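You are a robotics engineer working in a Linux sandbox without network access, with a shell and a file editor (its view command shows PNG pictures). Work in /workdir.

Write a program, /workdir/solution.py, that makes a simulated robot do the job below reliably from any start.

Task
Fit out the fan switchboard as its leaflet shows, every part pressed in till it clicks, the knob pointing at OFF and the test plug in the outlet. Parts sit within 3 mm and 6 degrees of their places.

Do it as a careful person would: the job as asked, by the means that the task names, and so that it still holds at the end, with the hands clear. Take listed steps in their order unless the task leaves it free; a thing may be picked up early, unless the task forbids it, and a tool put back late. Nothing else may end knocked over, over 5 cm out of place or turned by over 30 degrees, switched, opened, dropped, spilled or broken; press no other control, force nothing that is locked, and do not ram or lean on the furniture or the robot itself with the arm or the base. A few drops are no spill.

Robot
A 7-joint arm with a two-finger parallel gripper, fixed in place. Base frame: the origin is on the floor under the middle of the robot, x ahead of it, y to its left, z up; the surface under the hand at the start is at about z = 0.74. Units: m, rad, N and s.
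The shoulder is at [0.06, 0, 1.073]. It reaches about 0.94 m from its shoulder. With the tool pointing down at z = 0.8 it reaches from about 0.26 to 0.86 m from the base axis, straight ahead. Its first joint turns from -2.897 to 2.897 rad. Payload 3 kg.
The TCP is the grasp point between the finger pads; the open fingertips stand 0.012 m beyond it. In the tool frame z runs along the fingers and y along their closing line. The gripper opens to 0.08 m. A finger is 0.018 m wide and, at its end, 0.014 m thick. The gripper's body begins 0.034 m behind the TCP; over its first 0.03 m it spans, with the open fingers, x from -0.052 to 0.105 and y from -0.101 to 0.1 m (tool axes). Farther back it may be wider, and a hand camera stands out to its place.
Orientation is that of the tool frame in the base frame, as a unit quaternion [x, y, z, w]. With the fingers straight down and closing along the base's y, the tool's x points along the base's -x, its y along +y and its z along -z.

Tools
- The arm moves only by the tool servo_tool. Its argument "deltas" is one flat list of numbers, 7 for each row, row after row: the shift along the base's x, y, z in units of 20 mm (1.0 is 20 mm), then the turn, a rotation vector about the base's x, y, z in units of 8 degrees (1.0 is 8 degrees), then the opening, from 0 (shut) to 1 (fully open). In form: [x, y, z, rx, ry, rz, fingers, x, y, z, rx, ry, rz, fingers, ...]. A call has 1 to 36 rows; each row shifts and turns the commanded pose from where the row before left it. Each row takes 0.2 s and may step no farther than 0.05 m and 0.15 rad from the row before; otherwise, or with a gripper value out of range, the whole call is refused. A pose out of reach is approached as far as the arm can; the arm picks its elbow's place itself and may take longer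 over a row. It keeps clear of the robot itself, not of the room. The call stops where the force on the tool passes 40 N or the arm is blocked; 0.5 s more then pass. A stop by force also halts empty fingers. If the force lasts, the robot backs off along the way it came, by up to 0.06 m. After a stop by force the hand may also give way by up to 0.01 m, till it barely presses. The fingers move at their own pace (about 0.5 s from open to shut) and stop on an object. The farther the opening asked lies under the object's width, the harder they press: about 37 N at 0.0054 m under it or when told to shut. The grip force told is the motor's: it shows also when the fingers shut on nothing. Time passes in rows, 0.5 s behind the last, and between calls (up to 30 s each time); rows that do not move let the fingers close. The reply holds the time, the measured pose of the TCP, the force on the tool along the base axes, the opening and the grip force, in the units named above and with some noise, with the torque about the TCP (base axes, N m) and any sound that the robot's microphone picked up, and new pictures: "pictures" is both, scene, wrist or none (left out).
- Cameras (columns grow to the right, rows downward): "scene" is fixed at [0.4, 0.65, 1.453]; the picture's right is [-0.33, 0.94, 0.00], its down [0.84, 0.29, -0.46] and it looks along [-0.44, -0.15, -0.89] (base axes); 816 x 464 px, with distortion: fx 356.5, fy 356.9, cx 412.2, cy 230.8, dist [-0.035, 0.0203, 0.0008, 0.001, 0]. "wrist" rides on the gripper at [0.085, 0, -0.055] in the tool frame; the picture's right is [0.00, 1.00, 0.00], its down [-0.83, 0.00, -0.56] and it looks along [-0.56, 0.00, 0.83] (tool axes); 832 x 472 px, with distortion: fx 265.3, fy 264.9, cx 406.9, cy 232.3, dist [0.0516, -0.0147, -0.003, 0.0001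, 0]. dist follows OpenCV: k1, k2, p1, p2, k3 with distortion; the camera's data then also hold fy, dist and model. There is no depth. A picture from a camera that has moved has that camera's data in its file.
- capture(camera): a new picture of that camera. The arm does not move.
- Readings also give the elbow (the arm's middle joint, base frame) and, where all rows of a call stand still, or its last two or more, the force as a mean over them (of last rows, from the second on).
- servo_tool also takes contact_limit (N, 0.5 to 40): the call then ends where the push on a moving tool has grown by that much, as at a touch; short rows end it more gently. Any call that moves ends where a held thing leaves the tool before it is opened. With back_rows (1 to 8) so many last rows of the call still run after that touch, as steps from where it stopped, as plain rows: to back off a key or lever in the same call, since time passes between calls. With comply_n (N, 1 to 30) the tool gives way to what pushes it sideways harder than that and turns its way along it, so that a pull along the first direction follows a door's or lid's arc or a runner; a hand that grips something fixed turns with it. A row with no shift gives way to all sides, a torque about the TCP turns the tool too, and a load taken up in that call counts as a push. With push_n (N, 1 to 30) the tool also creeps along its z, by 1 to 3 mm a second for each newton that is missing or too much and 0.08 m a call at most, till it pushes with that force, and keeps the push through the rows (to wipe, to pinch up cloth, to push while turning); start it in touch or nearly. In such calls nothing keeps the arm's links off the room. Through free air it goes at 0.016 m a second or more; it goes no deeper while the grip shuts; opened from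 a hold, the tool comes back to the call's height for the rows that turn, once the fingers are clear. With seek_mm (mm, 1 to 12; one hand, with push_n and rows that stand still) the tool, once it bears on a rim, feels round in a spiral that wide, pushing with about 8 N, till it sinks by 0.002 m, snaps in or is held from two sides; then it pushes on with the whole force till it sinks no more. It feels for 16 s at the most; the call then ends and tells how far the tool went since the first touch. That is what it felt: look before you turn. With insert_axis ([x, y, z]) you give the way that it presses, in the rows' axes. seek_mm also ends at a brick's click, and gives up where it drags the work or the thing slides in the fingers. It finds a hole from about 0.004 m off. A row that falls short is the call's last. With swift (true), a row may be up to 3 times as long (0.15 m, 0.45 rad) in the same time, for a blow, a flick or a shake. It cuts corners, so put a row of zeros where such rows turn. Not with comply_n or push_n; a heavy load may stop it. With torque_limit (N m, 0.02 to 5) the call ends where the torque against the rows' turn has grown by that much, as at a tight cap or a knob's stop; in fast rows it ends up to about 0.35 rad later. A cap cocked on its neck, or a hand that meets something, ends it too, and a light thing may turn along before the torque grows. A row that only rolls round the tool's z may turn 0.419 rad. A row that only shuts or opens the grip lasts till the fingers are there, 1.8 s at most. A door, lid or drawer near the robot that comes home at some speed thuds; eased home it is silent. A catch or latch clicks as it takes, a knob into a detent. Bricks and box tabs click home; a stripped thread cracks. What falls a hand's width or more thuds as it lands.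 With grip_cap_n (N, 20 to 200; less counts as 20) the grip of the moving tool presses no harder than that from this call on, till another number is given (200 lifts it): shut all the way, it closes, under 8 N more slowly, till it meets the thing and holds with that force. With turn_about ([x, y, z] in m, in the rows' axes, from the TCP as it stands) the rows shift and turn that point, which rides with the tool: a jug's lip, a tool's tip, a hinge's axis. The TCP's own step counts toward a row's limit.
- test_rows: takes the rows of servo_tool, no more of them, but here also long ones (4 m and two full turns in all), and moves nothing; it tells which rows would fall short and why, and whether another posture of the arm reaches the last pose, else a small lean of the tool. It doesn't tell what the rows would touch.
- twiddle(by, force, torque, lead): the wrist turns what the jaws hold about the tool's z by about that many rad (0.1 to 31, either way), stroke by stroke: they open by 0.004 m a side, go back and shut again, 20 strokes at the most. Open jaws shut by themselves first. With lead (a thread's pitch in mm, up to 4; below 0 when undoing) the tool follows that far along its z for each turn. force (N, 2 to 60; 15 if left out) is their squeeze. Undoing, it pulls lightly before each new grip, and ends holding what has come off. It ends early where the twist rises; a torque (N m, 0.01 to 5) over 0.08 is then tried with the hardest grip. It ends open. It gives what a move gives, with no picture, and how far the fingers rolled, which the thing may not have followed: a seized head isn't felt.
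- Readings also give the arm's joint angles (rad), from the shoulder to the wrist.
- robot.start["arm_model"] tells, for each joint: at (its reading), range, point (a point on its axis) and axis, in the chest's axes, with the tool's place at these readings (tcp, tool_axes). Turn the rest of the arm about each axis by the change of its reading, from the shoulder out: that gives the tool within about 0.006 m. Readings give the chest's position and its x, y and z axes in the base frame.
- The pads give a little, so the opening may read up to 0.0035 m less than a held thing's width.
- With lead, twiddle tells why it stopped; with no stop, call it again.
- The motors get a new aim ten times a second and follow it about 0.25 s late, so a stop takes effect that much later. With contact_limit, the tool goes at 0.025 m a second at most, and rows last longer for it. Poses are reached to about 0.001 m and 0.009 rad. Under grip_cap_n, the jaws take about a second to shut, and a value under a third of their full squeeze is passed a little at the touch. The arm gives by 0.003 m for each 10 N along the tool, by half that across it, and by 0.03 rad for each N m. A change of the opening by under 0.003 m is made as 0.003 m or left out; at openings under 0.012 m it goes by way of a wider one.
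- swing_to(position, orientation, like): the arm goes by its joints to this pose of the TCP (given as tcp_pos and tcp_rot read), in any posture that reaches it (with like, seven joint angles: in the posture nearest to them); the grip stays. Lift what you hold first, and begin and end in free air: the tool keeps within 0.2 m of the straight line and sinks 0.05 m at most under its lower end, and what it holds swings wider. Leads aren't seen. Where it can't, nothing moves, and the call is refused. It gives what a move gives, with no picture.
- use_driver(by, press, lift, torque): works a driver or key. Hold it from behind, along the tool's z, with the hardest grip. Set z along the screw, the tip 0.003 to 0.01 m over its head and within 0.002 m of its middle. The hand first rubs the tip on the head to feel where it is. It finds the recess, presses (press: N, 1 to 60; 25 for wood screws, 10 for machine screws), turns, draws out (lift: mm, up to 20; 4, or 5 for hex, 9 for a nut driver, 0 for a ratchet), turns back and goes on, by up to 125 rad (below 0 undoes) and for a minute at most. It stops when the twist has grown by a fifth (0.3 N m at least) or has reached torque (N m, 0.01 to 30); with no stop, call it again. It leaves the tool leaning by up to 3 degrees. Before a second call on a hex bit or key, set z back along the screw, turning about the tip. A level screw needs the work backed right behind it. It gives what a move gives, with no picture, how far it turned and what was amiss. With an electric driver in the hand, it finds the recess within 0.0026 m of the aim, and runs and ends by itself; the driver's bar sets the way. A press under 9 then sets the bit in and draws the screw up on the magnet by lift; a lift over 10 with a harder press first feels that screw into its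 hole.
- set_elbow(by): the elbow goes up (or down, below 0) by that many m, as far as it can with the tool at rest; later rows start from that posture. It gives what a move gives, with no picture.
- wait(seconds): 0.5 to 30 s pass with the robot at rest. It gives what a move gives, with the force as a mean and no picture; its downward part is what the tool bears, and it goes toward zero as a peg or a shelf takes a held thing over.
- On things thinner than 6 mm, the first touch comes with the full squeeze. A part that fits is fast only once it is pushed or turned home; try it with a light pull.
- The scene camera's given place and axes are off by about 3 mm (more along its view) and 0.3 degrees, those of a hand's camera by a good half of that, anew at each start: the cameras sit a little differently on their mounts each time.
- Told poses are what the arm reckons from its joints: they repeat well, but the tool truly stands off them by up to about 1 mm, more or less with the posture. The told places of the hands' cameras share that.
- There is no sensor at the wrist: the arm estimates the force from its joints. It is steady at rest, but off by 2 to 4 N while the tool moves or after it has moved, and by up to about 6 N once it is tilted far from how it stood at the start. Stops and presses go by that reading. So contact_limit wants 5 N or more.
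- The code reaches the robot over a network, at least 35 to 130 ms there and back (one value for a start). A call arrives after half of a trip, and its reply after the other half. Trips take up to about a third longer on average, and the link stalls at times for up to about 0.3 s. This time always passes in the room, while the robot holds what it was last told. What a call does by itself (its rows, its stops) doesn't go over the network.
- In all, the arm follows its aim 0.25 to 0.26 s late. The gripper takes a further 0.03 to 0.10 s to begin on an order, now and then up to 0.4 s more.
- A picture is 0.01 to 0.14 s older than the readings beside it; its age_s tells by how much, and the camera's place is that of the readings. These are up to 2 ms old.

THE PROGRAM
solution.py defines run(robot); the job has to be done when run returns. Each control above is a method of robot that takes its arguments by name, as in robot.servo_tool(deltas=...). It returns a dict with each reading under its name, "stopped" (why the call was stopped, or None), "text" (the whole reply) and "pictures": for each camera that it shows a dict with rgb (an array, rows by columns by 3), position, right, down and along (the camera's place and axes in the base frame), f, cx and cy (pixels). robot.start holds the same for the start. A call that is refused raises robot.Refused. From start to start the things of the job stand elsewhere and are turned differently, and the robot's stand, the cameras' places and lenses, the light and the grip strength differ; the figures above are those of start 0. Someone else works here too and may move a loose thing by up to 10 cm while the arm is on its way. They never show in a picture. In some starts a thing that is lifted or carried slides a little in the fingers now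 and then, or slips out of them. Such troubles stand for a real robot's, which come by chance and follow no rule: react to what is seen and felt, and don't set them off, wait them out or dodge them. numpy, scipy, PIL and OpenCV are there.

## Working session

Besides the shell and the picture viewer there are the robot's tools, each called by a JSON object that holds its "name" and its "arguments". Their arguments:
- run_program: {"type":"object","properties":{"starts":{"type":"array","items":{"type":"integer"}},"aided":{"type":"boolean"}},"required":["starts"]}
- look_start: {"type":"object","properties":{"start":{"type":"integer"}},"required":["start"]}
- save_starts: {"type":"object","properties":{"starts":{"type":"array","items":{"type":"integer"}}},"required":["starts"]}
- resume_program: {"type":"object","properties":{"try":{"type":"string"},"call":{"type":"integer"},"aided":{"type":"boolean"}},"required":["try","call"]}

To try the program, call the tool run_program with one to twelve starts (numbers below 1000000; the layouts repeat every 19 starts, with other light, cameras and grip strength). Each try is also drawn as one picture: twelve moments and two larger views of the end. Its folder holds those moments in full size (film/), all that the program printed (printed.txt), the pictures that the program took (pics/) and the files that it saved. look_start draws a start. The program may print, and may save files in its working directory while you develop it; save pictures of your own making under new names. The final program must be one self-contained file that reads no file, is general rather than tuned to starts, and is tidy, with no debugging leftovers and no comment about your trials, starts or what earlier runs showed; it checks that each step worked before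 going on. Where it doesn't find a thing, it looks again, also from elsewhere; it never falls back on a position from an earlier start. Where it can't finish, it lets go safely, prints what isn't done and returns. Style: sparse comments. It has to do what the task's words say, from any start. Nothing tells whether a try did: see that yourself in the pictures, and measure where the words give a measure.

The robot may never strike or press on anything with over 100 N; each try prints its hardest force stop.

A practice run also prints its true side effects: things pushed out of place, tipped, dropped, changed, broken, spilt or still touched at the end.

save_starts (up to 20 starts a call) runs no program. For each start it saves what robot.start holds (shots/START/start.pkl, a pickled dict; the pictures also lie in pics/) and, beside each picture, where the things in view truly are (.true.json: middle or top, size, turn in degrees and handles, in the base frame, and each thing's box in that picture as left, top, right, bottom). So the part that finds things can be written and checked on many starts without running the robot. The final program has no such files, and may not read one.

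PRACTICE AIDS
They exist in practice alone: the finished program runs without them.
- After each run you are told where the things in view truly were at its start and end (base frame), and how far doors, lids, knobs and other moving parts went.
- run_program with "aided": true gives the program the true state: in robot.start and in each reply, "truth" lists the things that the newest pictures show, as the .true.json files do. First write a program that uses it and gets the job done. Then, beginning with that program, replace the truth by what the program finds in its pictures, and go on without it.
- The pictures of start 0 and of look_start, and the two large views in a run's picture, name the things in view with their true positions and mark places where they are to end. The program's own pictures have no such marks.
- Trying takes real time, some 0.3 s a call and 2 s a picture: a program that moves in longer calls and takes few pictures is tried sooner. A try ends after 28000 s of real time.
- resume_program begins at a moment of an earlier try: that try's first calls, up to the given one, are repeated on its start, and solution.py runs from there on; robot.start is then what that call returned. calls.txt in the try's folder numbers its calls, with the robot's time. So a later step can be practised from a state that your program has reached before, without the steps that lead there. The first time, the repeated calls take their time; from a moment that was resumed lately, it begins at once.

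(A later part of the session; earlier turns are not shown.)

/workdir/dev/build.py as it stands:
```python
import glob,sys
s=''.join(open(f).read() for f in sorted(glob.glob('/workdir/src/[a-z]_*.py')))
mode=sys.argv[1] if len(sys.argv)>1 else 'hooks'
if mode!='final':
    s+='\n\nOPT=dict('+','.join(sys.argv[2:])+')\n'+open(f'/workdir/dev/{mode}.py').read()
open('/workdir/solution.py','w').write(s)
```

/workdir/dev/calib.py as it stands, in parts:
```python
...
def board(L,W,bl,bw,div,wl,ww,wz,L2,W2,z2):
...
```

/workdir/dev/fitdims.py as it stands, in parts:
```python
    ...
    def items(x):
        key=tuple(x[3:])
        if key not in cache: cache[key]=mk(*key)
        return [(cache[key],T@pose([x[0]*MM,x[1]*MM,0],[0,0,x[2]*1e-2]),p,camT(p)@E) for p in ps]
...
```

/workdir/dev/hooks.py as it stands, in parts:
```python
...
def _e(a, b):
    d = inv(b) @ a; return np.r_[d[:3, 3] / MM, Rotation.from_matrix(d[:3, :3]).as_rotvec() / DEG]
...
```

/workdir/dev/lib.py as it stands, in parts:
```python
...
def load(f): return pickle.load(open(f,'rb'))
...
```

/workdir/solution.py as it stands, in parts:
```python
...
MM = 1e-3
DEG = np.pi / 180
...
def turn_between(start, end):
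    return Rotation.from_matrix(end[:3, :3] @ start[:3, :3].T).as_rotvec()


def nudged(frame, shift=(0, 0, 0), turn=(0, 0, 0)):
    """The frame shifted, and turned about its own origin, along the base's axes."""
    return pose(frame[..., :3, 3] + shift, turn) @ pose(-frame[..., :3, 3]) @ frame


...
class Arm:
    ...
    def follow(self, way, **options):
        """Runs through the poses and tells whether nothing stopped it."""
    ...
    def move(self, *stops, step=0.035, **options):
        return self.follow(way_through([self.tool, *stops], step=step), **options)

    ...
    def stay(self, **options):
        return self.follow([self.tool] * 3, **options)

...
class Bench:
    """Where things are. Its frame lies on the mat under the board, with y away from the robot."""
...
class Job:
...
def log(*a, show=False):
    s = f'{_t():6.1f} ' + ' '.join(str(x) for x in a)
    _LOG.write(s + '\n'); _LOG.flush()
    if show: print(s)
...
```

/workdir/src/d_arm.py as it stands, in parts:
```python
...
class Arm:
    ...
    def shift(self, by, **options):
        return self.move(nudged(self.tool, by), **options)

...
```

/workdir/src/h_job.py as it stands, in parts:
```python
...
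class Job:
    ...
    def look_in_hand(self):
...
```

```bash
cd /workdir && cut -c1-230 runs/013_start9/log.txt | sed -n '1,75p'
```

```text
   4.3    #1 n17  [0.1 0.5 1.1] miss [ 0.2 -0.5  0.1  0.   0.1 -0.2] F [-0.3, 0.3, -0.7] op 80.1 
   5.2    #2 n2 {'pictures': 'wrist'} [0.1 0.5 1. ] miss [0.3 0.4 0.3 0.  0.1 0.2] F [-0.5, 0.6, -0.9] op 80.1 
   5.2   view 1
   5.2 advance fuse (call 2)
   5.2 survey (call 2)
  10.1    #4 n13  [  -0.7    9.5  142.2  111.8 -111.6   27.5] miss [-0.1  0.7 -0.2 -0.1 -0.2 -0.1] F [-1.0, 0.6, 0.3] op 80.1 
  11.1    #5 n2 {'pictures': 'wrist'} [  -0.8    9.4  142.5  111.8 -111.6   27.4] miss [ 0.2  0.1 -0.2 -0.1 -0.  -0. ] F [-1.0, 0.5, 0.2] op 80.1 
  11.1   view 2
  14.4    #7 n13  [-134.   -29.8  119.2   36.2 -164.3    4.2] miss [-0.8 -0.5 -0.4  0.2  0.1  0.2] F [-1.0, 0.6, 0.7] op 80.1 
  15.4    #8 n2 {'pictures': 'wrist'} [-133.7  -30.1  119.1   36.2 -164.3    4.2] miss [-0.2 -0.4  0.1  0.   0.  -0. ] F [-1.0, 0.8, 0.5] op 80.1 
  15.4   view 3
  18.0    #10 n9  [-101.3  -98.6  111.9  104.4 -136.1    9. ] miss [ 0.4  0.4 -0.2 -0.3  0.2  0. ] F [-1.0, -0.3, 1.4] op 80.1 
  19.0    #11 n2 {'pictures': 'wrist'} [-101.3  -98.8  112.   104.2 -136.2    9. ] miss [ 0.2 -0.  -0.1 -0.   0.   0.1] F [-1.0, -0.4, 1.4] op 80.1 
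  19.0   view 4
  21.6    #13 n9  [ 115.5 -100.6  110.7  142.9  -99.2   11.9] miss [ 0.4 -0.7  1.  -0.1 -0.4 -0.4] F [-1.2, -0.1, 1.3] op 80.1 
  22.6    #14 n2 {'pictures': 'wrist'} [ 114.9 -100.5  110.7  142.8  -99.5   12.2] miss [-0.3  0.5 -0.1  0.2  0.1  0.2] F [-1.2, -0.1, 1.3] op 80.1 
  22.6   view 5
  25.8    #16 n12  [ 128.8   20.6  109.5 -179.     0.1  -18.8] miss [ 0.6 -0.6 -0.4  0.1  0.   0.1] F [-0.9, 0.1, -1.0] op 80.1 
  26.8    #17 n2 {'pictures': 'wrist'} [ 128.6   20.6  109.5 -179.     0.1  -18.8] miss [-0.1  0.  -0.  -0.  -0.   0. ] F [-0.9, 0.0, -1.0] op 80.1 
  26.8   view 6
  28.5    #19 n5  [ 121.5  106.2  119.  -174.3  -30.8  -18.6] miss [-0.8 -1.1 -0.2 -0.1  0.2 -0. ] F [0.4, 0.5, -0.4] op 80.1 
  29.5    #20 n2 {'pictures': 'wrist'} [ 121.7  105.9  119.  -174.3  -30.4  -18.7] miss [0.1 0.4 0.  0.1 0.1 0.2] F [-0.2, 0.4, -0.4] op 80.1 
  29.5   view 7
  32.1    #22 n9  [-160.8  100.   119.7 -177.2   -0.3  -31.1] miss [ 0.2  0.   0.1  0.1 -0.1 -0.2] F [0.1, -0.3, -0.3] op 80.1 
  33.1    #23 n2 {'pictures': 'wrist'} [-161.2   99.7  119.   177.3    0.4   30.8] miss [-0.6  0.3  0.5 -0.1 -0.2 -0.1] F [-0.3, -0.3, 0.3] op 80.1 
  33.1   view 8
  33.1  board [317.8 481.8 779.8] mount [ 0.4 -2.   0.5  0.   0.1 -0.2]
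  33.1    fuse [  13.2 -159.5  -39.2   -1.2    0.8  141.6]
  33.1    lamp [ -60.9 -120.8  -39.5   -0.9   -0.3  -90.7]
  33.1    first switch [  20.5  -89.   -39.2   -1.    -1.  -107.4]
  33.1    second switch [-195.2 -176.3  -39.2   -1.6    2.3   59.3]
  33.1    regulator [ 143.5 -114.   -39.4    0.4   -0.6 -159.5]
  33.1    outlet [-179.9   24.6  -39.6   -0.3    0.3 -100.3]
  33.1    cover frame [-39.4 128.  -39.7  -0.    0.  176.5]
  33.1    knob [-121.  -108.4  -39.3   -0.4   -1.2 -131. ]
  33.1    test plug [196.5  48.  -39.4  -0.   -0.5 -62.7]
  33.1 take fuse (call 23)
  33.1  plan fuse grip [   0.    0.  -33.   -0.   -0. -180.] gap 58 rest None 0.1s
  66.4    #25 n13  [  12.8 -158.2   39.   169.5  -59.     1.8] miss [-0.4 -0.7 -0.2 -0.1  0.2  0. ] F [-0.1, 0.6, 0.5] op 58.1 
  67.4    #26 n2 {'pictures': 'wrist'} [  12.9 -158.1   39.2  169.6  -59.     1.7] miss [ 0.  -0.1 -0.2  0.1 -0.1  0. ] F [-0.2, 0.8, 0.6] op 58.1 
  67.4   view 9
  67.4   track [  12.6 -158.4  -40.3    0.    -0.3  -37. ] moved [-1.2  0.5 -1.1  0.4  0.8  1.3] e0.60 c0.90 m0.00
  68.5    #27 n1  [  12.2 -158.    38.3  170.3  -57.5    0.6] miss [-0.3 -0.1 -0.6 -0.   0.2  0.3] F [-1.2, -0.5, -0.1] op 58.1 
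  69.3    #28 n1  [  12.1 -158.4   37.3  170.6  -56.8    0.6] miss [-0.1  0.3  0.4 -0.   0.2 -0.2] F [-0.9, -0.1, 1.1] op 58.1 
  71.6    #29 n2 {'contact_limit': 8} [  13.  -158.8   -7.9  170.7  -56.8   -0.4] miss [ 0.8  0.   0.6 -0.1 -0.5 -0.2] F [-1.0, 0.6, 0.5] op 58.1 
  72.4    #30 n1  [  12.3 -158.    -6.5 -170.6   56.8   -0.3] miss [-0.3 -0.2 -0.8  0.3 -0.1 -0.2] F [-0.2, -0.3, 0.2] op 58.1 
  73.2    #31 n1  [  12.6 -159.1   -7.8  170.1  -57.7    0.7] miss [ 0.6  0.5  0.5 -0.1  0.3  0.5] F [-0.7, -0.2, 0.9] op 58.1 
  74.2    #32 n1  [  12.4 -159.    -7.8  170.1  -57.7    0.7] miss [-0.2  0.1 -0.   0.   0.   0. ] F [-0.5, 0.3, 0.1] op 44.0 
  75.6    #33 n4  [  12.5 -158.8   37.4  170.1  -57.7    0.7] miss [ 0.  -0.2 -0.2  0.   0.   0. ] F [-0.7, -0.3, -0.1] op 44.0 
  75.6 insert fuse (call 33)
  77.8    #34 n8  [-79.9   0.   52.3 179.8   0.3  -0.1] miss [-1.1  0.1  0.7 -0.2 -0.1 -0.2] F [-0.7, -0.1, 0.0] op 44.0 
  77.8 line_up fuse (call 34)
  78.8    #35 n2 {'pictures': 'wrist'} [-79.2   0.4  53.2 179.9   0.1   0.1] miss [ 0.6 -0.4 -0.9  0.   0.1  0.1] F [-0.3, 0.0, -0.4] op 44.0 
  78.8   view 10
  78.8   track [-78.1   0.8  21.6   1.4  -1.1  -1.5] moved [ 1.1  0.5  1.4  1.5 -1.1 -1.6] e0.68 c0.80 m0.00
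  79.8    #36 n1  [-79.3   0.6  53.2 178.5   2.4  -1.8] miss [-0.  -0.2 -0.   0.  -0.1 -0. ] F [-0.2, 0.4, 0.1] op 44.0 
  80.6    #37 n1  [-79.4  -0.2  34.6 178.5   2.4  -1.8] miss [-0.2  0.6 -0.5  0.  -0.1 -0. ] F [0.2, 0.4, 1.4] op 44.0 
  81.3    #38 n1  [-79.5   0.5  33.7 178.5   2.4  -1.8] miss [-0.2 -0.1  0.4  0.  -0.1 -0. ] F [-0.4, 0.0, 1.0] op 44.0 
  82.1    #39 n1  [-79.5   0.5  33.8 178.5   2.4  -1.8] miss [-0.2 -0.1  0.3  0.  -0.1 -0. ] F [-0.4, 0.0, 1.0] op 44.0 
  82.9    #40 n1  [-79.5   0.5  33.8 178.5   2.4  -1.8] miss [-0.2 -0.1  0.3  0.  -0.1 -0. ] F [-0.4, 0.0, 1.1] op 44.0 
  86.4    #41 n2 {'push_n': 26, 'seek_mm': 3, 'insert_axis': [0, 0, -1]} [-79.5  -0.1  13.9 179.8  -0.3   0.1] miss [ 0.4  0.1 19.9  1.3  1.2  1.7] F [-1.4, 0.4, 0.8] op 44.0 ['the tool went since the first touch: [-0.0012, 0.0, -
  87.4    #42 n1  [-79.5  -0.3  13.8 179.8  -0.3   0.1] miss [ 0.   0.1  0.1 -0.   0.   0. ] F [-1.6, -0.1, 0.2] op 49.1 
  88.8    #43 n4  [-79.4  -0.1  58.2 179.8  -0.3   0.1] miss [ 0.1 -0.1  0.6 -0.   0.   0. ] F [-0.9, -0.3, -1.5] op 49.1 
  88.8 inspect fuse (call 43)
  89.8    #44 n2 {'pictures': 'wrist'} [-79.5  -0.   58.4 179.8  -0.3   0.1] miss [-0.1 -0.1 -0.2 -0.   0.   0. ] F [-1.3, 0.1, -0.9] op 49.1 
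  89.8   view 11
  89.8   track [-78.3   0.6 -18.1   0.7  -0.5  -0.9] moved [-0.   0.4 -0.3 -0.6  0.7  0.9] e0.71 c0.86 m0.00
  89.8  home fuse click [ 0.5  0.6 -0.1  0.7 -0.5 -0.9]
  89.8 advance lamp (call 44)
  89.8 take lamp (call 44)
  89.8  plan lamp grip [   0.    0.  -33.   -0.   -0. -180.] gap 52 rest None 0.1s
  93.7    #46 n14  [ -61.2 -119.7   39.   125.9 -127.5    0.7] miss [-0.5  0.4 -0.6 -0.3  0.1  0. ] F [-1.9, 1.0, 1.2] op 52.1 
  94.7    #47 n2 {'pictures': 'wrist'} [ -60.9 -120.    38.7  126.  -127.6    0.8] miss [ 0.3 -0.3  0.3  0.1 -0.1  0. ] F [-1.4, 0.7, 0.7] op 52.1 
  94.7   view 12
  94.7   track [ -60.7 -119.2  -40.6    0.4   -0.5  -90.8] moved [-1.6  0.2 -1.   0.9  0.8 -0.1] e0.82 c0.84 m0.00
```

```bash
cd /workdir && grep -n "advance cover" runs/013_start9/log.txt | head -3; awk '/advance cover/{f=1} f' runs/013_start9/log.txt | cut -c1-200 | head -90
```

```text
251: 262.3 advance cover frame (call 166)
296: 299.9 advance cover frame (call 196)
320: 323.2 advance cover frame (call 213)
 262.3 advance cover frame (call 166)
 262.3 take cover frame (call 166)
 262.3  plan cover frame grip [-104.1    0.   -16.5    0.     0.    90. ] gap 40 rest None 0.1s
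 266.2    #168 n15  [-143.2  135.3   22.2 -123.2  131.1   -0.3] miss [-0.8 -0.2 -0.4  0.1  0.   0. ] F [-0.2, -0.8, 0.8] op 39.6 
 267.2    #169 n2 {'pictures': 'wrist'} [-143.3  134.9   22.  -123.2  131.1   -0.3] miss [ 0.4  0.   0.2 -0.   0.   0. ] F [-0.5, -0.8, 0.6] op 39.6 
 267.2   view 27
 267.2   track [-39.5 128.5 -39.1  -0.1  -0.3 176.5] moved [ 0.1 -0.5  0.6 -0.2  0.1  0. ] e0.72 c0.95 m0.00
 269.9    #170 n2 {'contact_limit': 8} [-143.6  135.   -23.  -123.2  131.1   -0.3] miss [-0.2  0.1  0.2  0.1  0.3  0.1] F [-0.2, -0.3, 0.6] op 39.6 
 270.7    #171 n1  [-143.4  134.8  -23.1 -123.   130.9    0.5] miss [-0.1 -0.1  0.3 -0.  -0.3  0.1] F [-0.3, -0.8, 0.3] op 39.6 
 271.7    #172 n1  [-143.4  134.9  -23.2 -123.   130.9    0.5] miss [-0.1  0.1  0.1 -0.  -0.  -0. ] F [-0.3, -0.6, 0.2] op 26.2 
 273.1    #173 n4  [-143.3  134.2   22.1 -123.1  131.     0.4] miss [ 0.8 -0.3 -0.3 -0.   0.1  0. ] F [-1.2, 0.1, -0.7] op 26.2 
 273.1 insert cover frame (call 173)
 280.3    #174 n32  [ 103.9    0.4   46.9 -127.3 -127.3   -0. ] miss [ 0.3 -0.1  0.6  0.   0.   0. ] F [-0.7, -1.5, -1.3] op 26.2 
 280.3 line_up cover frame (call 174)
 281.3    #175 n2 {'pictures': 'wrist'} [103.7   0.3  46.7 127.  127.3   0.2] miss [-0.1 -0.2  0.2 -0.2 -0.1 -0.1] F [-1.0, -1.3, -1.6] op 26.2 
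 281.3   view 28
 281.3   track [-0.7  1.  30.3  0.  -0.1  0. ] moved [-0.4  0.9  0.4  0.1  0.1 -0.1] e0.68 c0.92 m0.00
 282.4    #176 n1  [104.9  -0.7  47.8 127.2 127.1   0.2] miss [ 0.1  0.5 -1.1 -0.1  0.   0.1] F [0.1, -0.3, -1.2] op 26.2 
 283.2    #177 n1  [103.7  -0.8  46.1 127.2 127.1   0.2] miss [ 0.  -0.7  0.6 -0.1  0.   0.1] F [0.4, -1.4, -0.3] op 26.2 
 283.9    #178 n1  [ 104.2   -0.4   46.8 -127.2 -127.2    0.2] miss [ 0.4 -0.2 -0.1  0.3  0.1  0.1] F [0.0, -1.1, -0.1] op 26.2 
 284.7    #179 n1  [104.8  -1.4  46.8 126.6 127.9  -0.1] miss [-0.5  0.4 -0.1  0.2  0.  -0.5] F [0.5, -0.1, 0.0] op 26.2 
 285.5    #180 n1  [104.1  -0.3  29.5 127.2 127.   -0. ] miss [ 0.5 -0.4  0.4 -0.  -0.1  0.2] F [-0.6, -0.9, -0.4] op 26.2 
 286.3    #181 n1  [105.   -1.4  30.2 127.1 127.1  -0.2] miss [-0.5  0.5 -0.3 -0.  -0.2  0.1] F [-0.7, -1.0, -0.9] op 26.2 
 287.1    #182 n1  [104.1  -0.3  30.1 127.2 127.   -0.2] miss [ 0.5 -0.4 -0.2 -0.  -0.2  0.2] F [-1.0, -1.2, -0.7] op 26.2 
 287.9    #183 n1  [ 104.4   -1.3   29.9 -126.8 -127.6   -0.6] miss [-0.5 -0.1 -0.  -0.1  0.4 -0.3] F [-0.3, -1.4, -0.3] op 26.2 
 287.9 line_up cover frame (call 183)
 288.9    #184 n2 {'pictures': 'wrist'} [104.2  -1.1  29.7 126.9 127.5   0.3] miss [ 0.2 -0.2  0.2 -0.  -0.3  0.1] F [-0.2, -1.6, -0.3] op 26.2 
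 288.9   view 29
 288.9   track [-0.  -0.4 13.5  0.1  0.   0.1] moved [ 0.2  0.3  0.2 -0.1  0.2 -0.1] e0.71 c0.92 m0.00
 289.9    #185 n1  [105.1  -1.   29.8 126.9 127.5   0.3] miss [-0.1  0.7 -0.1  0.   0.2 -0.1] F [-1.2, -1.1, 0.2] op 26.2 
 290.6    #186 n1  [103.7  -1.3  29.3 127.1 126.6   0. ] miss [-0.3 -0.8  0.4 -0.2 -0.3  0.4] F [-1.4, -0.6, -1.0] op 26.2 
 291.4    #187 n1  [ 104.9   -0.1   29.2 -126.9 -127.5   -0.2] miss [ 0.8  0.4  0.5  0.2  0.3 -0.1] F [-0.7, -0.4, -0.3] op 26.2 
 292.4    #188 n1  [105.3  -1.1  30.  126.7 127.3   0.9] miss [-0.2  0.8 -0.3 -0.4  0.2 -0.1] F [-1.4, -1.0, -1.2] op 26.2 
 293.1    #189 n1  [103.9  -1.   30.  126.6 127.2  -0.4] miss [-0.1 -0.5 -1.   0.  -0.5 -0.1] F [-0.4, -0.6, -0.6] op 26.2 
 293.9    #190 n1  [105.   -0.8  28.5 127.5 126.9  -0.3] miss [ 0.1  0.5  0.6  0.4 -0.1  0.4] F [-0.7, -0.3, 1.0] op 26.2 
 294.7    #191 n1  [103.7  -1.1  29.1 126.8 127.3   0.5] miss [-0.2 -0.8 -0.1 -0.2  0.1 -0.1] F [0.0, -0.8, 0.3] op 26.2 
 295.5    #192 n1  [104.6  -1.   28.8 126.8 127.3   0.5] miss [-0.1  0.2  0.2 -0.2  0.1 -0.1] F [-0.7, -0.1, 0.1] op 26.2 
 296.5    #193 n1 {'contact_limit': 6} [104.9  -1.   27.8 127.  127.5  -0.1] miss [-0.1  0.4 -3.7  0.3  0.  -0.1] F [0.1, -0.8, 1.4] op 26.2 ["stopped in row 1: the force on the tool changed by as muc
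 297.5    #194 n1  [104.9  -1.   27.7 127.  127.5  -0.1] miss [-0.   0.   0.1 -0.   0.   0. ] F [-0.1, -0.3, 0.6] op 31.2 
 299.0    #195 n4  [104.9  -0.8  73.1 127.  127.5  -0.1] miss [ 0.1  0.1 -0.4 -0.   0.   0. ] F [-0.3, -0.9, -0.4] op 31.2 
 299.0 inspect cover frame (call 195)
 299.9    #196 n2 {'pictures': 'wrist'} [104.9  -0.7  72.9 127.  127.5  -0.1] miss [ 0.1  0.   0.2 -0.   0.   0. ] F [-0.3, -0.9, -0.3] op 31.2 
 299.9   view 30
 299.9   track [ 0.4 -0.   7.6 -9.8  0.2  0.3] moved [-0.2  0.2 -4.6 -9.7 -0.1  0.1] e0.94 c0.95 m0.00
 299.9  NOT HOME cover frame no click [ 0.4 -0.   7.6 -9.8  0.2  0.3]
 299.9 advance cover frame (call 196)
 299.9 take cover frame (call 196)
 299.9  plan cover frame grip [ -60.   -35.4  -16.5   -0.    -0.  -180. ] gap 37 rest [  60.  -132.   -39.3    0.     0.     0. ] 0.9s
 304.6    #198 n14  [ 60.2 -33.2  74.8 179.6   0.1   0.1] miss [-0.4 -0.2 -0.  -0.3  0.2  0.2] F [0.8, -1.2, 0.4] op 37.2 
 305.6    #199 n2 {'pictures': 'wrist'} [ 60.1 -33.1  74.8 179.6   0.6   0.1] miss [-0.1 -0.1 -0.  -0.   0.  -0.4] F [0.7, -1.3, 0.8] op 37.2 
 305.6   view 31
 305.6   track [ 0.2  0.6  8.6 -9.2 -0.1  0.2] moved [-0.2  0.4  1.1  0.6 -0.3 -0.1] e0.73 c0.93 m0.00
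 306.7    #200 n1  [  61.5  -33.3   75.7 -179.9    0.1    0.1] miss [ 1.2  0.3  0.1  0.2 -0.2  0.2] F [-0.9, -0.6, 1.1] op 37.2 
 307.5    #201 n1  [ 59.7 -32.2  75.7 179.6   0.6   0.1] miss [-0.5 -0.7  0.1 -0.3 -0.1 -0.2] F [0.9, -1.4, 1.3] op 37.2 
 308.2    #202 n1  [  59.8  -32.5   75.7 -179.9    0.3    0.1] miss [-0.5 -0.5  0.1  0.2 -0.2  0.3] F [-0.4, -1.6, 1.0] op 37.2 
 309.0    #203 n1  [ 60.5 -33.4  75.8 179.8   0.5   0.7] miss [ 0.3  0.4 -0.  -0.1  0.3 -0.1] F [-0.7, -0.6, 0.2] op 37.2 
 311.4    #204 n2 {'contact_limit': 8} [ 59.7 -33.5  30.8 179.7   0.3  -0.2] miss [-0.5  0.4 -0.  -0.2 -0.2 -0. ] F [0.8, -0.4, -0.3] op 37.2 
 312.2    #205 n1  [  60.3  -32.5   31.  -179.9   -0.3   -0.5] miss [ 0.  -0.6 -0.2  0.2  0.2 -0. ] F [-1.0, -0.1, 0.0] op 37.2 
 313.0    #206 n1  [ 60.3 -33.2  31.2 179.8   0.3   0.1] miss [ 0.   0.1 -0.4 -0.1 -0.  -0. ] F [-0.5, -0.1, -0.2] op 37.2 
 313.9    #207 n1  [ 60.4 -33.2  31.1 179.9   0.3   0.1] miss [ 0.1  0.   0.1  0.1 -0.   0. ] F [-0.3, -0.1, -0.2] op 23.8 
 315.3    #208 n4  [ 60.4 -34.1  75.2 179.8   0.3   0.1] miss [-0.   1.   0.9 -0.1  0.  -0. ] F [-0.9, 0.6, -1.8] op 23.8 
 315.3 set_down (call 208)
 317.9    #209 n9  [ 120.1 -166.2    2.7 -180.     0.3   -0.2] miss [ 0.1 -1.1 -0.5  0.   0.1  0.2] F [-0.5, -0.4, -0.8] op 23.8 
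 318.8    #210 n2 {'pictures': 'wrist'} [ 120.  -166.3    2.5  180.    -0.5    0. ] miss [-0.1  0.1  0.2 -0.  -0.1  0.1] F [-0.7, -0.4, -0.8] op 23.8 
 318.8   view 32
 318.8   track [  59.9 -130.2  -14.4    0.4   -0.1   -0. ] moved [-0.3  0.4 -0.4  0.4 -0.1  0.3] e0.51 c0.83 m0.00
 320.6    #211 n1 {'contact_limit': 6} [ 120.2 -168.   -21.7 -179.4    0.3   -0. ] miss [ 0.1  0.  -1.6  1.   0.1 -0.1] F [-0.8, -1.5, 4.8] op 23.1 
 321.9    #212 n1  [ 120.3 -167.9  -23.5  180.    -0.5    0. ] miss [ 0.1 -0.   1.8 -0.6  0.   0.1] F [-0.3, -0.6, 0.8] op 31.2 
 323.2    #213 n4  [ 120.8 -168.1   21.4  180.    -0.5    0. ] miss [ 0.6  0.3  0.1 -0.  -0.  -0. ] F [0.0, -0.7, 0.1] op 31.2 
 323.2 advance cover frame (call 213)
 323.2 take cover frame (call 213)
 323.2  plan cover frame grip [-104.1    0.   -16.5    0.     0.   -90. ] gap 40 rest None 0.1s
 326.8    #215 n14  [ 164.3 -131.3   23.6 -127.   127.     1.6] miss [-0.6 -0.2 -0.1 -0.5 -0.   0.1] F [-1.3, 0.0, -0.3] op 40.3 
 327.8    #216 n2 {'pictures': 'wrist'} [ 164.2 -131.6   23.6 -127.2  126.9    1.6] miss [ 0.3  0.1 -0.  -0.   0.  -0.1] F [-1.3, 0.0, -0.2] op 40.3 
 327.8   view 33
 327.8   track [  59.9 -132.1  -39.2    0.2    0.1   -0.5] moved [-0.2 -0.3 -1.  -0.8  0.2 -0.6] e0.84 c0.88 m0.00
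 328.9    #217 n1  [ 164.  -132.3   22.5 -126.6  127.4    0.3] miss [-0.6 -0.  -0.3  0.1 -0.3 -0.1] F [-0.8, -0.5, -0.2] op 40.3 
 329.7    #218 n1  [ 162.9 -133.3   21.8 -126.8  127.6   -0.3] miss [ 0.4  1.   0.4  0.1  0.3 -0.1] F [-0.7, -0.8, 1.5] op 40.3 
 330.5    #219 n1  [ 164.5 -133.2   22.1 -126.1  127.9    0.5] miss [ 0.3 -0.6  0.1  0.  -0.3  0.4] F [-1.4, -0.7, 0.1] op 40.3 
 331.2    #220 n1  [ 164.3 -132.8   22.4  127.2 -127.4    0.4] miss [-0.1 -0.3 -0.2  0.1  0.4 -0.4] F [-0.6, -0.5, 0.4] op 40.3 
 333.6    #221 n2 {'contact_limit': 8} [ 163.5 -132.5  -22.7 -126.5  127.9    0.1] miss [-0.5  0.5 -0.1 -0.   0.1  0.1] F [-1.4, 0.7, -0.3] op 40.3 
 334.4    #222 n1  [ 163.9 -133.6  -23.  -126.4  127.8    0.2] miss [ 0.6  0.1  0.2  0.  -0.   0.1] F [-0.9, -0.2, 0.9] op 40.3 
 335.2    #223 n1  [ 163.6 -132.7  -22.9 -127.   127.2    0.2] miss [-0.3  0.4  0.1  0.  -0.  -0.4] F [-1.1, 0.2, 0.7] op 40.3 
 336.2    #224 n1  [ 163.6 -132.7  -23.  -127.   127.2    0.2] miss [ 0.   0.   0.1  0.   0.  -0. ] F [-1.6, -0.5, 1.3] op 26.2 
 337.6    #225 n4  [ 163.6 -133.2   22.4 -127.   127.2    0. ] miss [ 0.6 -0.  -0.4  0.1  0.  -0. ] F [-1.3, -0.6, -1.2] op 26.2 
 337.6 insert cover frame (call 225)
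 339.6    #226 n7  [ 103.9    0.6   47.3 -126.9  127.4    0.5] miss [-0.5  0.1  0.2 -0.1 -0.3  0.2] F [-0.8, -1.6, -1.0] op 26.2 
 339.6 line_up cover frame (call 226)
 340.6    #227 n2 {'pictures': 'wrist'} [ 104.1    0.2   47.3 -126.9  127.4    0.5] miss [ 0.4 -0.2 -0.  -0.  -0.   0. ] F [-0.7, -1.3, -0.7] op 26.2 
 340.6   view 34
```

```bash
cd /workdir && sed -n '340,460p' runs/013_start9/log.txt | grep -v "   #.* n1  \[" | cut -c1-260; grep -E "home|HOME|track|push_n" runs/013_start9/log.txt | head -36 | cut -c1-330
```

```text
 340.6   view 34
 340.6   track [ 0.3  1.3 31.7  0.4  0.3 -0.5] moved [ 0.3  0.6  0.6  0.1  0.2 -0.3] e0.63 c0.84 m0.00
 347.1 line_up cover frame (call 235)
 348.0    #236 n2 {'pictures': 'wrist'} [ 103.3    0.    29.7  127.7 -126.8    0.4] miss [-0.1  0.1 -0.2  0.2 -0.1  0. ] F [-1.3, -0.7, -0.7] op 26.2 
 348.0   view 35
 348.0   track [-0.9  0.6 12.6  0.7 -0.2 -0.1] moved [-0.5  0.7 -1.   0.7 -0.2 -0.2] e0.75 c0.85 m0.00
 355.7    #245 n1 {'contact_limit': 6} [ 103.2    0.4   28.   127.7 -126.4    0.2] miss [-0.2  0.8 -3.3 -0.2 -0.5 -0.1] F [-0.5, -0.8, 0.5] op 26.2 ["stopped in row 1: the force on the tool changed by as much as was asked; the commanded pose now lies on the ro
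 358.1    #247 n4  [ 103.3    0.2   72.7  127.4 -126.3    0.8] miss [-0.3 -0.   0.2 -0.   0.  -0. ] F [-0.3, 0.0, -0.5] op 31.2 
 358.1 inspect cover frame (call 247)
 359.1    #248 n2 {'pictures': 'wrist'} [ 103.3    0.3   72.5  127.4 -126.3    0.8] miss [-0.1 -0.   0.2 -0.   0.  -0. ] F [-0.3, 0.0, -0.5] op 31.2 
 359.1   view 36
 359.1   track [-1.9  0.6 11.1  8.  -1.5  1.2] moved [-0.8 -0.  -0.3  7.5 -1.6  1. ] e0.58 c0.95 m0.00
 359.1  NOT HOME cover frame no click [-1.9  0.6 11.1  8.  -1.5  1.2]
 359.1 advance cover frame (call 248)
 359.1 take cover frame (call 248)
 359.1  plan cover frame grip [-104.1    0.   -16.5    0.     0.   -90. ] gap 40 rest None 0.1s
 360.9    #250 n4  [ 101.7   -0.6   75.6 -124.   121.9    8.5] miss [ 0.8  0.2 -0.4  0.3 -0.1  0. ] F [-2.1, -0.1, 1.1] op 40.3 
 361.9    #251 n2 {'pictures': 'wrist'} [ 101.6   -0.4   75.6 -124.2  121.8    8.2] miss [-0.2  0.1  0.   0.1  0.2 -0.1] F [-2.0, 0.1, 0.4] op 40.3 
 361.9   view 37
 361.9   track [-1.6 -1.2 12.3  7.7 -2.1  0.5] moved [ 0.3 -1.6  1.4 -0.3 -0.6 -0.6] e0.74 c0.94 m0.00
 367.6    #256 n2 {'contact_limit': 8} [ 101.8   -3.    32.5 -123.7  122.7    8.4] miss [ 0.3  0.3 -0.1 -0.  -0.1 -0.1] F [0.0, -0.7, 1.7] op 40.3 
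 370.0    #258 n4  [ 101.6   -3.8   77.8 -123.7  122.7    8.3] miss [ 0.8  0.1 -0.4  0.1  0.  -0. ] F [-0.8, -0.2, -0.3] op 26.0 
 370.0 insert cover frame (call 258)
 371.4    #259 n4  [ 104.6    0.8   47.3  127.2 -126.9   -0.6] miss [-0.8 -0.6  0.2 -0.5 -0.1 -0.1] F [-0.5, -0.6, 1.0] op 26.0 
 371.4 line_up cover frame (call 259)
 372.4    #260 n2 {'pictures': 'wrist'} [ 104.6    0.6   47.4  127.2 -126.9   -0.4] miss [ 0.2  0.1 -0.1  0.1  0.1  0. ] F [-0.4, -0.6, 0.7] op 26.0 
 372.4   view 38
 372.4   track [-0.2  1.3 27.   0.7 -1.7  0.2] moved [-0.5  0.9 -4.7  0.8 -2.2  0.1] e0.69 c0.86 m0.00
 379.1 line_up cover frame (call 268)
 380.0    #269 n2 {'pictures': 'wrist'} [ 104.1   -1.2   31.6  125.8 -125.8   -1.4] miss [ 0.1 -0.1  0.1 -0.  -0.   0. ] F [-0.3, -1.1, -0.3] op 26.0 
 380.0   view 39
 380.0   track [-1.5 -2.3 15.9 -1.5  0.1  0.1] moved [-0.3 -1.7  1.6 -1.5  0.1  0. ] e0.82 c0.86 m0.00
 387.6    #278 n1 {'contact_limit': 6} [ 105.2    0.9   24.4  126.5 -126.5   -3. ] miss [-0.1 -0.1 -0.8 -0.2  0.2 -0.1] F [-2.8, -5.1, 1.2] op 26.0 
 390.4    #280 n4  [ 106.3    1.9   68.1  125.9 -126.9   -2.7] miss [-0.7 -1.3  1.3  0.  -0.   0.5] F [-0.7, -0.9, 0.7] op 30.8 
 390.4 inspect cover frame (call 280)
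 391.4    #281 n2 {'pictures': 'wrist'} [ 106.2    2.    68.1  125.9 -126.9   -2.7] miss [-0.1  0.1  0.  -0.  -0.  -0. ] F [-0.8, -0.9, 0.6] op 30.8 
 391.4   view 40
 391.4   track [-0.6 -0.3  3.7 -1.5 -0.3 -0.1] moved [-0.2 -0.5 -5.  -1.3 -0.4 -0.1] e0.79 c0.81 m0.00
 391.4  NOT HOME cover frame no click [-0.6 -0.3  3.7 -1.5 -0.3 -0.1]
 391.4 advance cover frame (call 281)
 391.4 press cover frame (call 281)
 395.1    #282 n14  [  -0.2   -0.9   47.3 -179.9   -0.1    0.6] miss [-0.2  0.9 -0.3  0.1 -0.4 -0. ] F [-1.1, -1.0, 0.9] op 59.8 
 397.8    #284 n1 {'contact_limit': 8} [  -0.6   -0.3   24.8 -179.9   -0.1   -0.3] miss [-0.6  0.3 -6.8  0.1  0.2 -0. ] F [-0.3, -0.5, 1.7] op 59.8 ["stopped in row 1: the force on the tool changed by as much as was asked; the commanded pose now lies on the ro
 397.8 push_home cover frame (call 284)
 403.4    #291 n2  [   0.5    0.1   67.1 -180.    -0.1   -0.2] miss [ 1.2  0.1  1.5  0.  -0.  -0.1] F [-0.2, -0.2, -1.2] op 59.8 
 404.4 inspect cover frame (call 292)
 405.4    #293 n2 {'pictures': 'wrist'} [   0.5    0.3   67.2 -180.    -0.1   -0.2] miss [-0.  0.  0.  0.  0.  0.] F [-0.1, -0.2, -0.9] op 70.0 
 405.4   view 41
 405.4   track [-3.9 -0.6 -0.6  0.2 -0.4  0.2] moved [-3.9 -0.6 -0.6  0.2 -0.4  0.2] e0.94 c0.93 m0.00
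 405.4  NOT HOME cover frame click [-3.9 -0.6 -0.6  0.2 -0.4  0.2]
 405.4 advance cover frame (call 293)
 405.4 take cover frame (call 293)
 405.4 TROUBLE the hand finds no way to take the cover frame
 405.4 free_hand (call 293)
 405.4 advance cover frame (call 293)
 405.4 take cover frame (call 293)
 405.4 TROUBLE the hand finds no way to take the cover frame
 405.4 free_hand (call 293)
 405.4 advance cover frame (call 293)
 405.4 take cover frame (call 293)
 405.4 TROUBLE the hand finds no way to take the cover frame
 405.4 free_hand (call 293)
 405.4 advance cover frame (call 293)
 405.4 take cover frame (call 293)
 405.4 TROUBLE the hand finds no way to take the cover frame
 405.4 free_hand (call 293)
 405.4 advance cover frame (call 293)
 405.4 take cover frame (call 293)
 405.4 TROUBLE the hand finds no way to take the cover frame
 405.4 free_hand (call 293)
 405.4 free_hand (call 293)
 411.7    #294 n4  [  -0.5   -0.   179.9 -179.9   -0.1    0.1] miss [-0.8  0.6  0.3  0.1 -0.1  0. ] F [-0.7, -0.4, 0.1] op 70.0 
 411.7 end {'calls': 294, 'views': 41}
  67.4   track [  12.6 -158.4  -40.3    0.    -0.3  -37. ] moved [-1.2  0.5 -1.1  0.4  0.8  1.3] e0.60 c0.90 m0.00
  78.8   track [-78.1   0.8  21.6   1.4  -1.1  -1.5] moved [ 1.1  0.5  1.4  1.5 -1.1 -1.6] e0.68 c0.80 m0.00
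  86.4    #41 n2 {'push_n': 26, 'seek_mm': 3, 'insert_axis': [0, 0, -1]} [-79.5  -0.1  13.9 179.8  -0.3   0.1] miss [ 0.4  0.1 19.9  1.3  1.2  1.7] F [-1.4, 0.4, 0.8] op 44.0 ['the tool went since the first touch: [-0.0012, 0.0, -0.0175]', 'heard: snap', 'stopped in row 2: it sank and bears again, or is held from two sides; the 
  89.8   track [-78.3   0.6 -18.1   0.7  -0.5  -0.9] moved [-0.   0.4 -0.3 -0.6  0.7  0.9] e0.71 c0.86 m0.00
  89.8  home fuse click [ 0.5  0.6 -0.1  0.7 -0.5 -0.9]
  94.7   track [ -60.7 -119.2  -40.6    0.4   -0.5  -90.8] moved [-1.6  0.2 -1.   0.9  0.8 -0.1] e0.82 c0.84 m0.00
 108.9   track [-57.3   0.2  20.9  -0.4   2.2   0.8] moved [-1.1  0.1  0.6 -0.5  2.   0.5] e0.62 c0.84 m0.00
 118.8    #66 n2 {'push_n': 26, 'seek_mm': 3, 'insert_axis': [0, 0, -1]} [ -56.7   -0.3   14.5 -179.6    0.9   -1.9] miss [-0.1  0.4 20.3 -0.  -0.6  0.3] F [-1.3, -0.9, 2.7] op 44.0 ['the tool went since the first touch: [0.0002, 0.0, -0.0165]', 'heard: snap', 'stopped in row 2: it sank and bears again, or is held from two sides
 122.4   track [-56.5   0.4 -18.1  -0.2   0.3   0. ] moved [ 0.5  0.4 -0.2 -0.  -0.5  0.1] e0.86 c0.88 m0.00
 122.4  home lamp click [-0.3  0.4 -0.1 -0.2  0.3  0. ]
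 127.7   track [  20.4  -87.5  -39.8   -0.4   -0.4 -107.3] moved [-1.4 -0.5 -0.5 -0.1  0.7  0.1] e0.91 c0.93 m0.00
 141.5   track [-35.    0.9  20.1   0.   -4.    0.2] moved [-0.4  0.3 -0.7  0.2 -4.1 -0.2] e0.66 c0.85 m0.00
 153.3    #90 n2 {'push_n': 26, 'seek_mm': 3, 'insert_axis': [0, 0, -1]} [-33.3  -0.8  14.5 179.9  -0.1  -1.7] miss [-0.5  0.2 22.5 -0.   3.2  0.1] F [-1.9, -1.2, 4.0] op 44.0 ['the tool went since the first touch: [-0.0019, 0.0012, -0.0126]', 'heard: snap', 'stopped in row 2: it sank and bears again, or is held from two sides; 
 156.6   track [-34.4  -0.4 -17.8  -0.4   1.7  -0.2] moved [-0.   0.2  1.4 -0.4  4.7  0. ] e0.74 c0.92 m0.00
 156.6  home first switch click [-0.7 -0.4  0.2 -0.4  1.7 -0.2]
 160.7   track [-194.6 -175.1  -39.5   -1.     2.2   59.1] moved [ 1.3  0.  -0.2  0.4 -0.4 -0.2] e0.68 c0.91 m0.00
 175.1   track [31.7  0.2 20.   0.4 -0.2 -0.1] moved [-1.3  0.8 -0.3  0.4 -0.2  0. ] e0.85 c0.83 m0.00
 187.3    #116 n2 {'push_n': 26, 'seek_mm': 3, 'insert_axis': [0, 0, -1]} [ 34.   -0.7  15.3 179.7  -0.2  -2.8] miss [-1.4 -0.  20.5  0.1 -1.3  0. ] F [0.2, 1.1, 1.8] op 44.0 ['the tool went since the first touch: [-0.0013, 0.001, -0.0177]', 'heard: snap', 'stopped in row 2: it sank and bears again, or is held from two sides; th
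 190.7   track [ 33.2  -0.2 -17.8  -0.4   0.5   0.3] moved [ 1.5 -0.2  0.2 -0.5 -1.   0.4] e0.81 c0.93 m0.00
 190.7  home second switch click [-0.5 -0.2  0.2 -0.4  0.5  0.3]
 197.2   track [ 143.5 -113.1  -40.7   -0.7   -0.2 -159.4] moved [-0.2 -0.8 -1.3 -0.4 -0.7  0.1] e0.86 c0.68 m0.33
 211.7   track [-2.2  0.6 19.9 -0.6  1.5 -0.5] moved [-1.7  0.4  0.1 -0.3  1.2  0.1] e0.67 c0.86 m0.35
 221.4    #139 n2 {'push_n': 26, 'seek_mm': 3, 'insert_axis': [0, 0, -1]} [   0.2   -0.4   14.7 -179.7   -0.1   -1.2] miss [-0.9  0.4 20.2 -0.1 -0.5 -0.4] F [-1.3, -0.8, 1.8] op 44.2 ['the tool went since the first touch: [-0.0003, 0.0001, -0.0165]', 'heard: snap', 'stopped in row 2: it sank and bears again, or is held from two 
 225.1   track [ -0.5   0.2 -17.8  -0.2   0.5  -0.1] moved [ 0.6  0.   0.4 -0.2  0.  -0.3] e0.84 c0.66 m0.61
 225.1  home regulator click [-0.5  0.2  0.2 -0.2  0.5 -0.1]
 230.0   track [-179.8   25.   -39.3    0.1   -0.3 -100.3] moved [-0.4  0.   0.3  0.7 -0.1 -0. ] e0.97 c0.90 m0.94
 243.8   track [65.8  0.5 20.1 -0.1  0.8 -0.7] moved [-1.4  0.6 -0.   0.1  0.7 -0.3] e0.68 c0.89 m0.67
 258.7    #163 n2 {'push_n': 26, 'seek_mm': 3, 'insert_axis': [0, 0, -1]} [  68.    -0.6   15.3 -179.8   -0.1   -0.7] miss [-0.8 -0.6 20.9  0.2 -0.3  0.4] F [-1.1, 1.2, 1.4] op 44.7 ['the tool went since the first touch: [0.0001, 0.0, -0.0011]', 'heard: snap', 'stopped in row 2: it sank and bears again, or is held from two sides
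 262.3   track [ 67.7  -0.  -17.1   0.1  -0.2  -0.1] moved [ 0.9 -0.2  0.6 -0.1 -0.5  0.2] e0.99 c0.86 m0.91
 262.3  home outlet click [ 0.2 -0.   0.9  0.1 -0.2 -0.1]
 267.2   track [-39.5 128.5 -39.1  -0.1  -0.3 176.5] moved [ 0.1 -0.5  0.6 -0.2  0.1  0. ] e0.72 c0.95 m0.00
 281.3   track [-0.7  1.  30.3  0.  -0.1  0. ] moved [-0.4  0.9  0.4  0.1  0.1 -0.1] e0.68 c0.92 m0.00
 288.9   track [-0.  -0.4 13.5  0.1  0.   0.1] moved [ 0.2  0.3  0.2 -0.1  0.2 -0.1] e0.71 c0.92 m0.00
 299.9   track [ 0.4 -0.   7.6 -9.8  0.2  0.3] moved [-0.2  0.2 -4.6 -9.7 -0.1  0.1] e0.94 c0.95 m0.00
 299.9  NOT HOME cover frame no click [ 0.4 -0.   7.6 -9.8  0.2  0.3]
 305.6   track [ 0.2  0.6  8.6 -9.2 -0.1  0.2] moved [-0.2  0.4  1.1  0.6 -0.3 -0.1] e0.73 c0.93 m0.00
```

```bash
cd /workdir && sed -n '164,176p' runs/013_start9/calls.txt | cut -c1-150; wc -l runs/013_start9/calls.txt; python3 - <<'E'
import pickle
p=pickle.load(open('/workdir/runs/008_start0/'+sorted(f for f in __import__('os').listdir('/workdir/runs/008_start0') if f.startswith('f') and f.endswith('pkl'))[0],'rb'))
print([t for t in p['truth'] if 'frame' in t['name']])
E
cat > dev/state.py <<'E'
# usage: state.py RUN VIEW EXPERIMENT k=v...  -> solution.py that begins from that view's state
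import sys,pickle,glob,subprocess,numpy as np
run,view,exp=sys.argv[1:4]
p=pickle.load(open(glob.glob(f'/workdir/runs/{run}')[0]+f'/v{int(view):03d}.pkl','rb'))
subprocess.run(['python3','/workdir/dev/build.py','hooks',*sys.argv[4:]])
L=lambda a: None if a is None else a.tolist()
s=f'''
def restore(robot):
    j=Job(robot); j.mount=np.array({L(p['mount'])}); j.bench=Bench(np.array({L(p['board'])}),j.parts); j.surveys=1
    for q,(place,home) in zip(j.parts,{[(L(a),bool(b)) for _,a,b in p['parts']]}): q.place=None if place is None else np.array(place); q.home=home
    held={p['held'] and (p['held'][0],L(p['held'][1]))}
    if held: j.held=[q for q in j.parts if q.name==held[0]][0]; j.hold=np.array(held[1]); j.arm.gap=0
    return j
def run(robot):
    try: experiment(restore(robot))
    except Exception: log(traceback.format_exc(),show=True)
'''
open('/workdir/solution.py','a').write(s+open(f'/workdir/dev/{exp}.py').read())
E
cat > dev/x_steer.py <<'E'
def experiment(j):
    a=j.arm; base=j.bench.board@j.held.seat@j.hold; rng=np.random.default_rng(1)
    def miss(g):
        return np.r_[(a.tool-g)[:3,3]/MM, turn_between(g,a.tool)/DEG]
    def size(g): m=miss(g); return norm(m[:2]), abs(m[5]), norm(m[3:5])
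    res={}
    for trial in range(8):
        for mode in ('wait','half','full','slow','dither'):
            g=nudged(base,[*rng.uniform(-2,2,2)*MM,0.02],Z*rng.uniform(-.5,.5)*DEG)
            a.move(nudged(g,Z*0.02)); a.stay(); out=[]
            if mode=='slow': a.move(g,step=0.002)
            else: a.move(g)
            out.append(size(g))
            for k in range(4):
                if mode in('wait','slow'): a.stay()
                elif mode=='full': a.follow([a.tool,g,g,g])
                elif mode=='half':
                    m=miss(g); h=nudged(a.tool,-m[:3]*MM/2,-m[3:]*DEG/2); a.follow([a.tool,h,h,h])
                else:
                    t=a.tool; a.follow([t,nudged(t,Z*.002),t,t,t])
                out.append(size(g))
            res.setdefault(mode,[]).append(out)
    np.set_printoptions(precision=2)
    for m,r in res.items(): print(m,np.sqrt((np.array(r)**2).mean(0)).T.round(2).tolist())
E
python3 dev/state.py 013_start9 28 x_steer
```

```text
164 259.9 s servo_tool
165 261.3 s servo_tool
166 262.3 s servo_tool
167 262.6 s test_rows
168 266.2 s servo_tool
169 267.2 s servo_tool
170 269.9 s servo_tool
171 270.7 s servo_tool
172 271.7 s servo_tool
173 273.1 s servo_tool
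174 280.3 s servo_tool
175 281.3 s servo_tool
176 282.4 s servo_tool
294 runs/013_start9/calls.txt
[{'name': 'cover frame', 'centre': [0.101, 0.578, 0.745], 'size': [0.235, 0.095, 0.01], 'yaw': 18.0, 'tilt': 0, 'foot_top_z': [0.74, 0.75]}]
```

{"name": "resume_program", "arguments": {"try": "013_start9", "call": 175}}

```text
start 9: the program ran to its end; ended at 581 s after 280 calls; force stops 0; side effects: sb cover is still touched; picture: runs/014_start9/film.png
truly, at the start (base frame, m): black fuse module middle [0.215, 0.359, 0.758], turned 98.0 degrees; red lamp module middle [0.19, 0.439, 0.755], turned -136.0 degrees; white switch module middle [0.27, 0.404, 0.756], turned 28.0 degrees; grey regulator module middle [0.339, 0.299, 0.759], turned 156.0 degrees; white switch module middle [0.057, 0.495, 0.756], turned 14.0 degrees; white outlet module middle [0.209, 0.625, 0.754], turned -145.0 degrees; cover frame middle [0.381, 0.599, 0.745], turned -49.0 degrees; speed knob middle [0.156, 0.49, 0.749], turned -174.0 degrees; orange test plug middle [0.491, 0.376, 0.761], turned -108.0 degrees; yellow scrap tray middle [0.042, 0.658, 0.752], turned -45.0 degrees; white grille middle [-0.088, 0.774, 0.822], turned -45.0 degrees; red spinner nut middle [-0.088, 0.774, 0.815], turned -45.0 degrees
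truly, at the end (base frame, m): black fuse module middle [0.263, 0.537, 0.78], turned 135.0 degrees; red lamp module middle [0.279, 0.521, 0.778], turned -45.0 degrees; white switch module middle [0.294, 0.504, 0.778], turned 135.0 degrees; grey regulator module middle [0.318, 0.481, 0.782], turned -45.0 degrees; white switch module middle [0.342, 0.457, 0.778], turned -45.0 degrees; white outlet module middle [0.366, 0.433, 0.777], turned -45.0 degrees; cover frame middle [0.318, 0.484, 0.805], turned 135.0 degrees; speed knob middle [0.156, 0.49, 0.749], turned -174.0 degrees; orange test plug middle [0.491, 0.376, 0.761], turned -108.0 degrees; red t-shirt middle [0.58, 0.215, 0.757], its own corners (two of the hem, then the upper outer ends) [[0.689, 0.241, 0.757], [0.545, 0.302, 0.753], [0.418, 0.128, 0.761], [0.514, 0.095, 0.784]], the middle of its top edge [0.575, 0.154, 0.741], 36% lying open; switchboard leaflet middle [0.508, 0.736, 0.873], turned -46.0 degrees; yellow scrap tray middle [0.042, 0.658, 0.752], turned -45.0 degrees; cracked impeller middle [0.161, 0.787, 0.756], turned -45.0 degrees
wait [[0.41, 0.51, 0.53, 0.53, 0.53], [0.19, 0.18, 0.18, 0.18, 0.18], [0.18, 0.18, 0.18, 0.18, 0.18]]
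half [[0.51, 0.32, 0.37, 0.43, 0.44], [0.17, 0.18, 0.21, 0.17, 0.2], [0.21, 0.22, 0.23, 0.24, 0.3]]
full [[0.56, 0.57, 0.55, 0.62, 0.67], [0.18, 0.15, 0.19, 0.08, 0.19], [0.25, 0.3, 0.19, 0.22, 0.26]]
slow [[0.55, 0.51, 0.52, 0.52, 0.52], [0.2, 0.18, 0.18, 0.18, 0.18], [0.24, 0.23, 0.23, 0.23, 0.23]]
dither [[0.62, 0.47, 0.49, 0.56, 0.63], [0.11, 0.13, 0.13, 0.13, 0.12], [0.42, 0.39, 0.39, 0.39, 0.39]]
```

```bash
cd /workdir && cat > dev/x_frame.py <<'E'
def experiment(j):
    a=j.arm; p=j.held; rng=np.random.default_rng(2); B=j.bench.board
    def truth():
        a.stay(pictures='wrist'); t=[t for t in a.state['truth'] if t['name']=='cover frame'][0]
        return f"z{np.round(np.array(t['foot_top_z'])*1000-780).tolist()} tilt{t['tilt']} tcp{(a.tool-seated)[2,3]*1000:.1f} F{a.state['ft_force']}"
    for trial in range(5):
        e=rng.uniform(-1,1,3)*[1.3,1.3,.5]
        for mode in ('seek','wiggle'):
            a.move(nudged(B@p.seat@j.hold,Z*.028)); old=j.hold; j.look_in_hand()
            seated=B@p.seat@j.hold
            off=nudged(seated,B[:3,:3]@np.r_[e[:2],0]*MM,Z*e[2]*DEG)
            a.move(nudged(off,Z*.0135)); s=f'{mode} e{e.round(1)} slid{_e(j.hold,old).round(1)} '
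            if mode=='seek':
                a.stay(push_n=8,seek_mm=3,insert_axis=[0,0,-1]); s+='| '+truth()
                t=a.tool
                a.follow([t]+[nudged(t,Z*-.001,Z*k*DEG) for k in (0,.4,.8,1.2,.8,.4,0,-.4,-.8,-1.2,-.8,-.4,0)]); s+=' | '+truth()
            else:
                t=a.tool; way=[t]
                for k in range(36):
                    f=k/35; r=1.8*np.sin(np.pi*f)**.5
                    sh=B[:3,:3]@np.array([r*np.sin(2*np.pi*2*f),r*np.sin(2*np.pi*4.5*f),0])*MM
                    way.append(nudged(t,sh-Z*(.003+.005*f),Z*r*.3*DEG*np.sin(2*np.pi*3*f)))
                a.follow(way); s+='| '+truth()
            print(s)
            a.shift(Z*.02)
E
python3 dev/state.py 013_start9 28 x_frame
```

```text
(no output)
```

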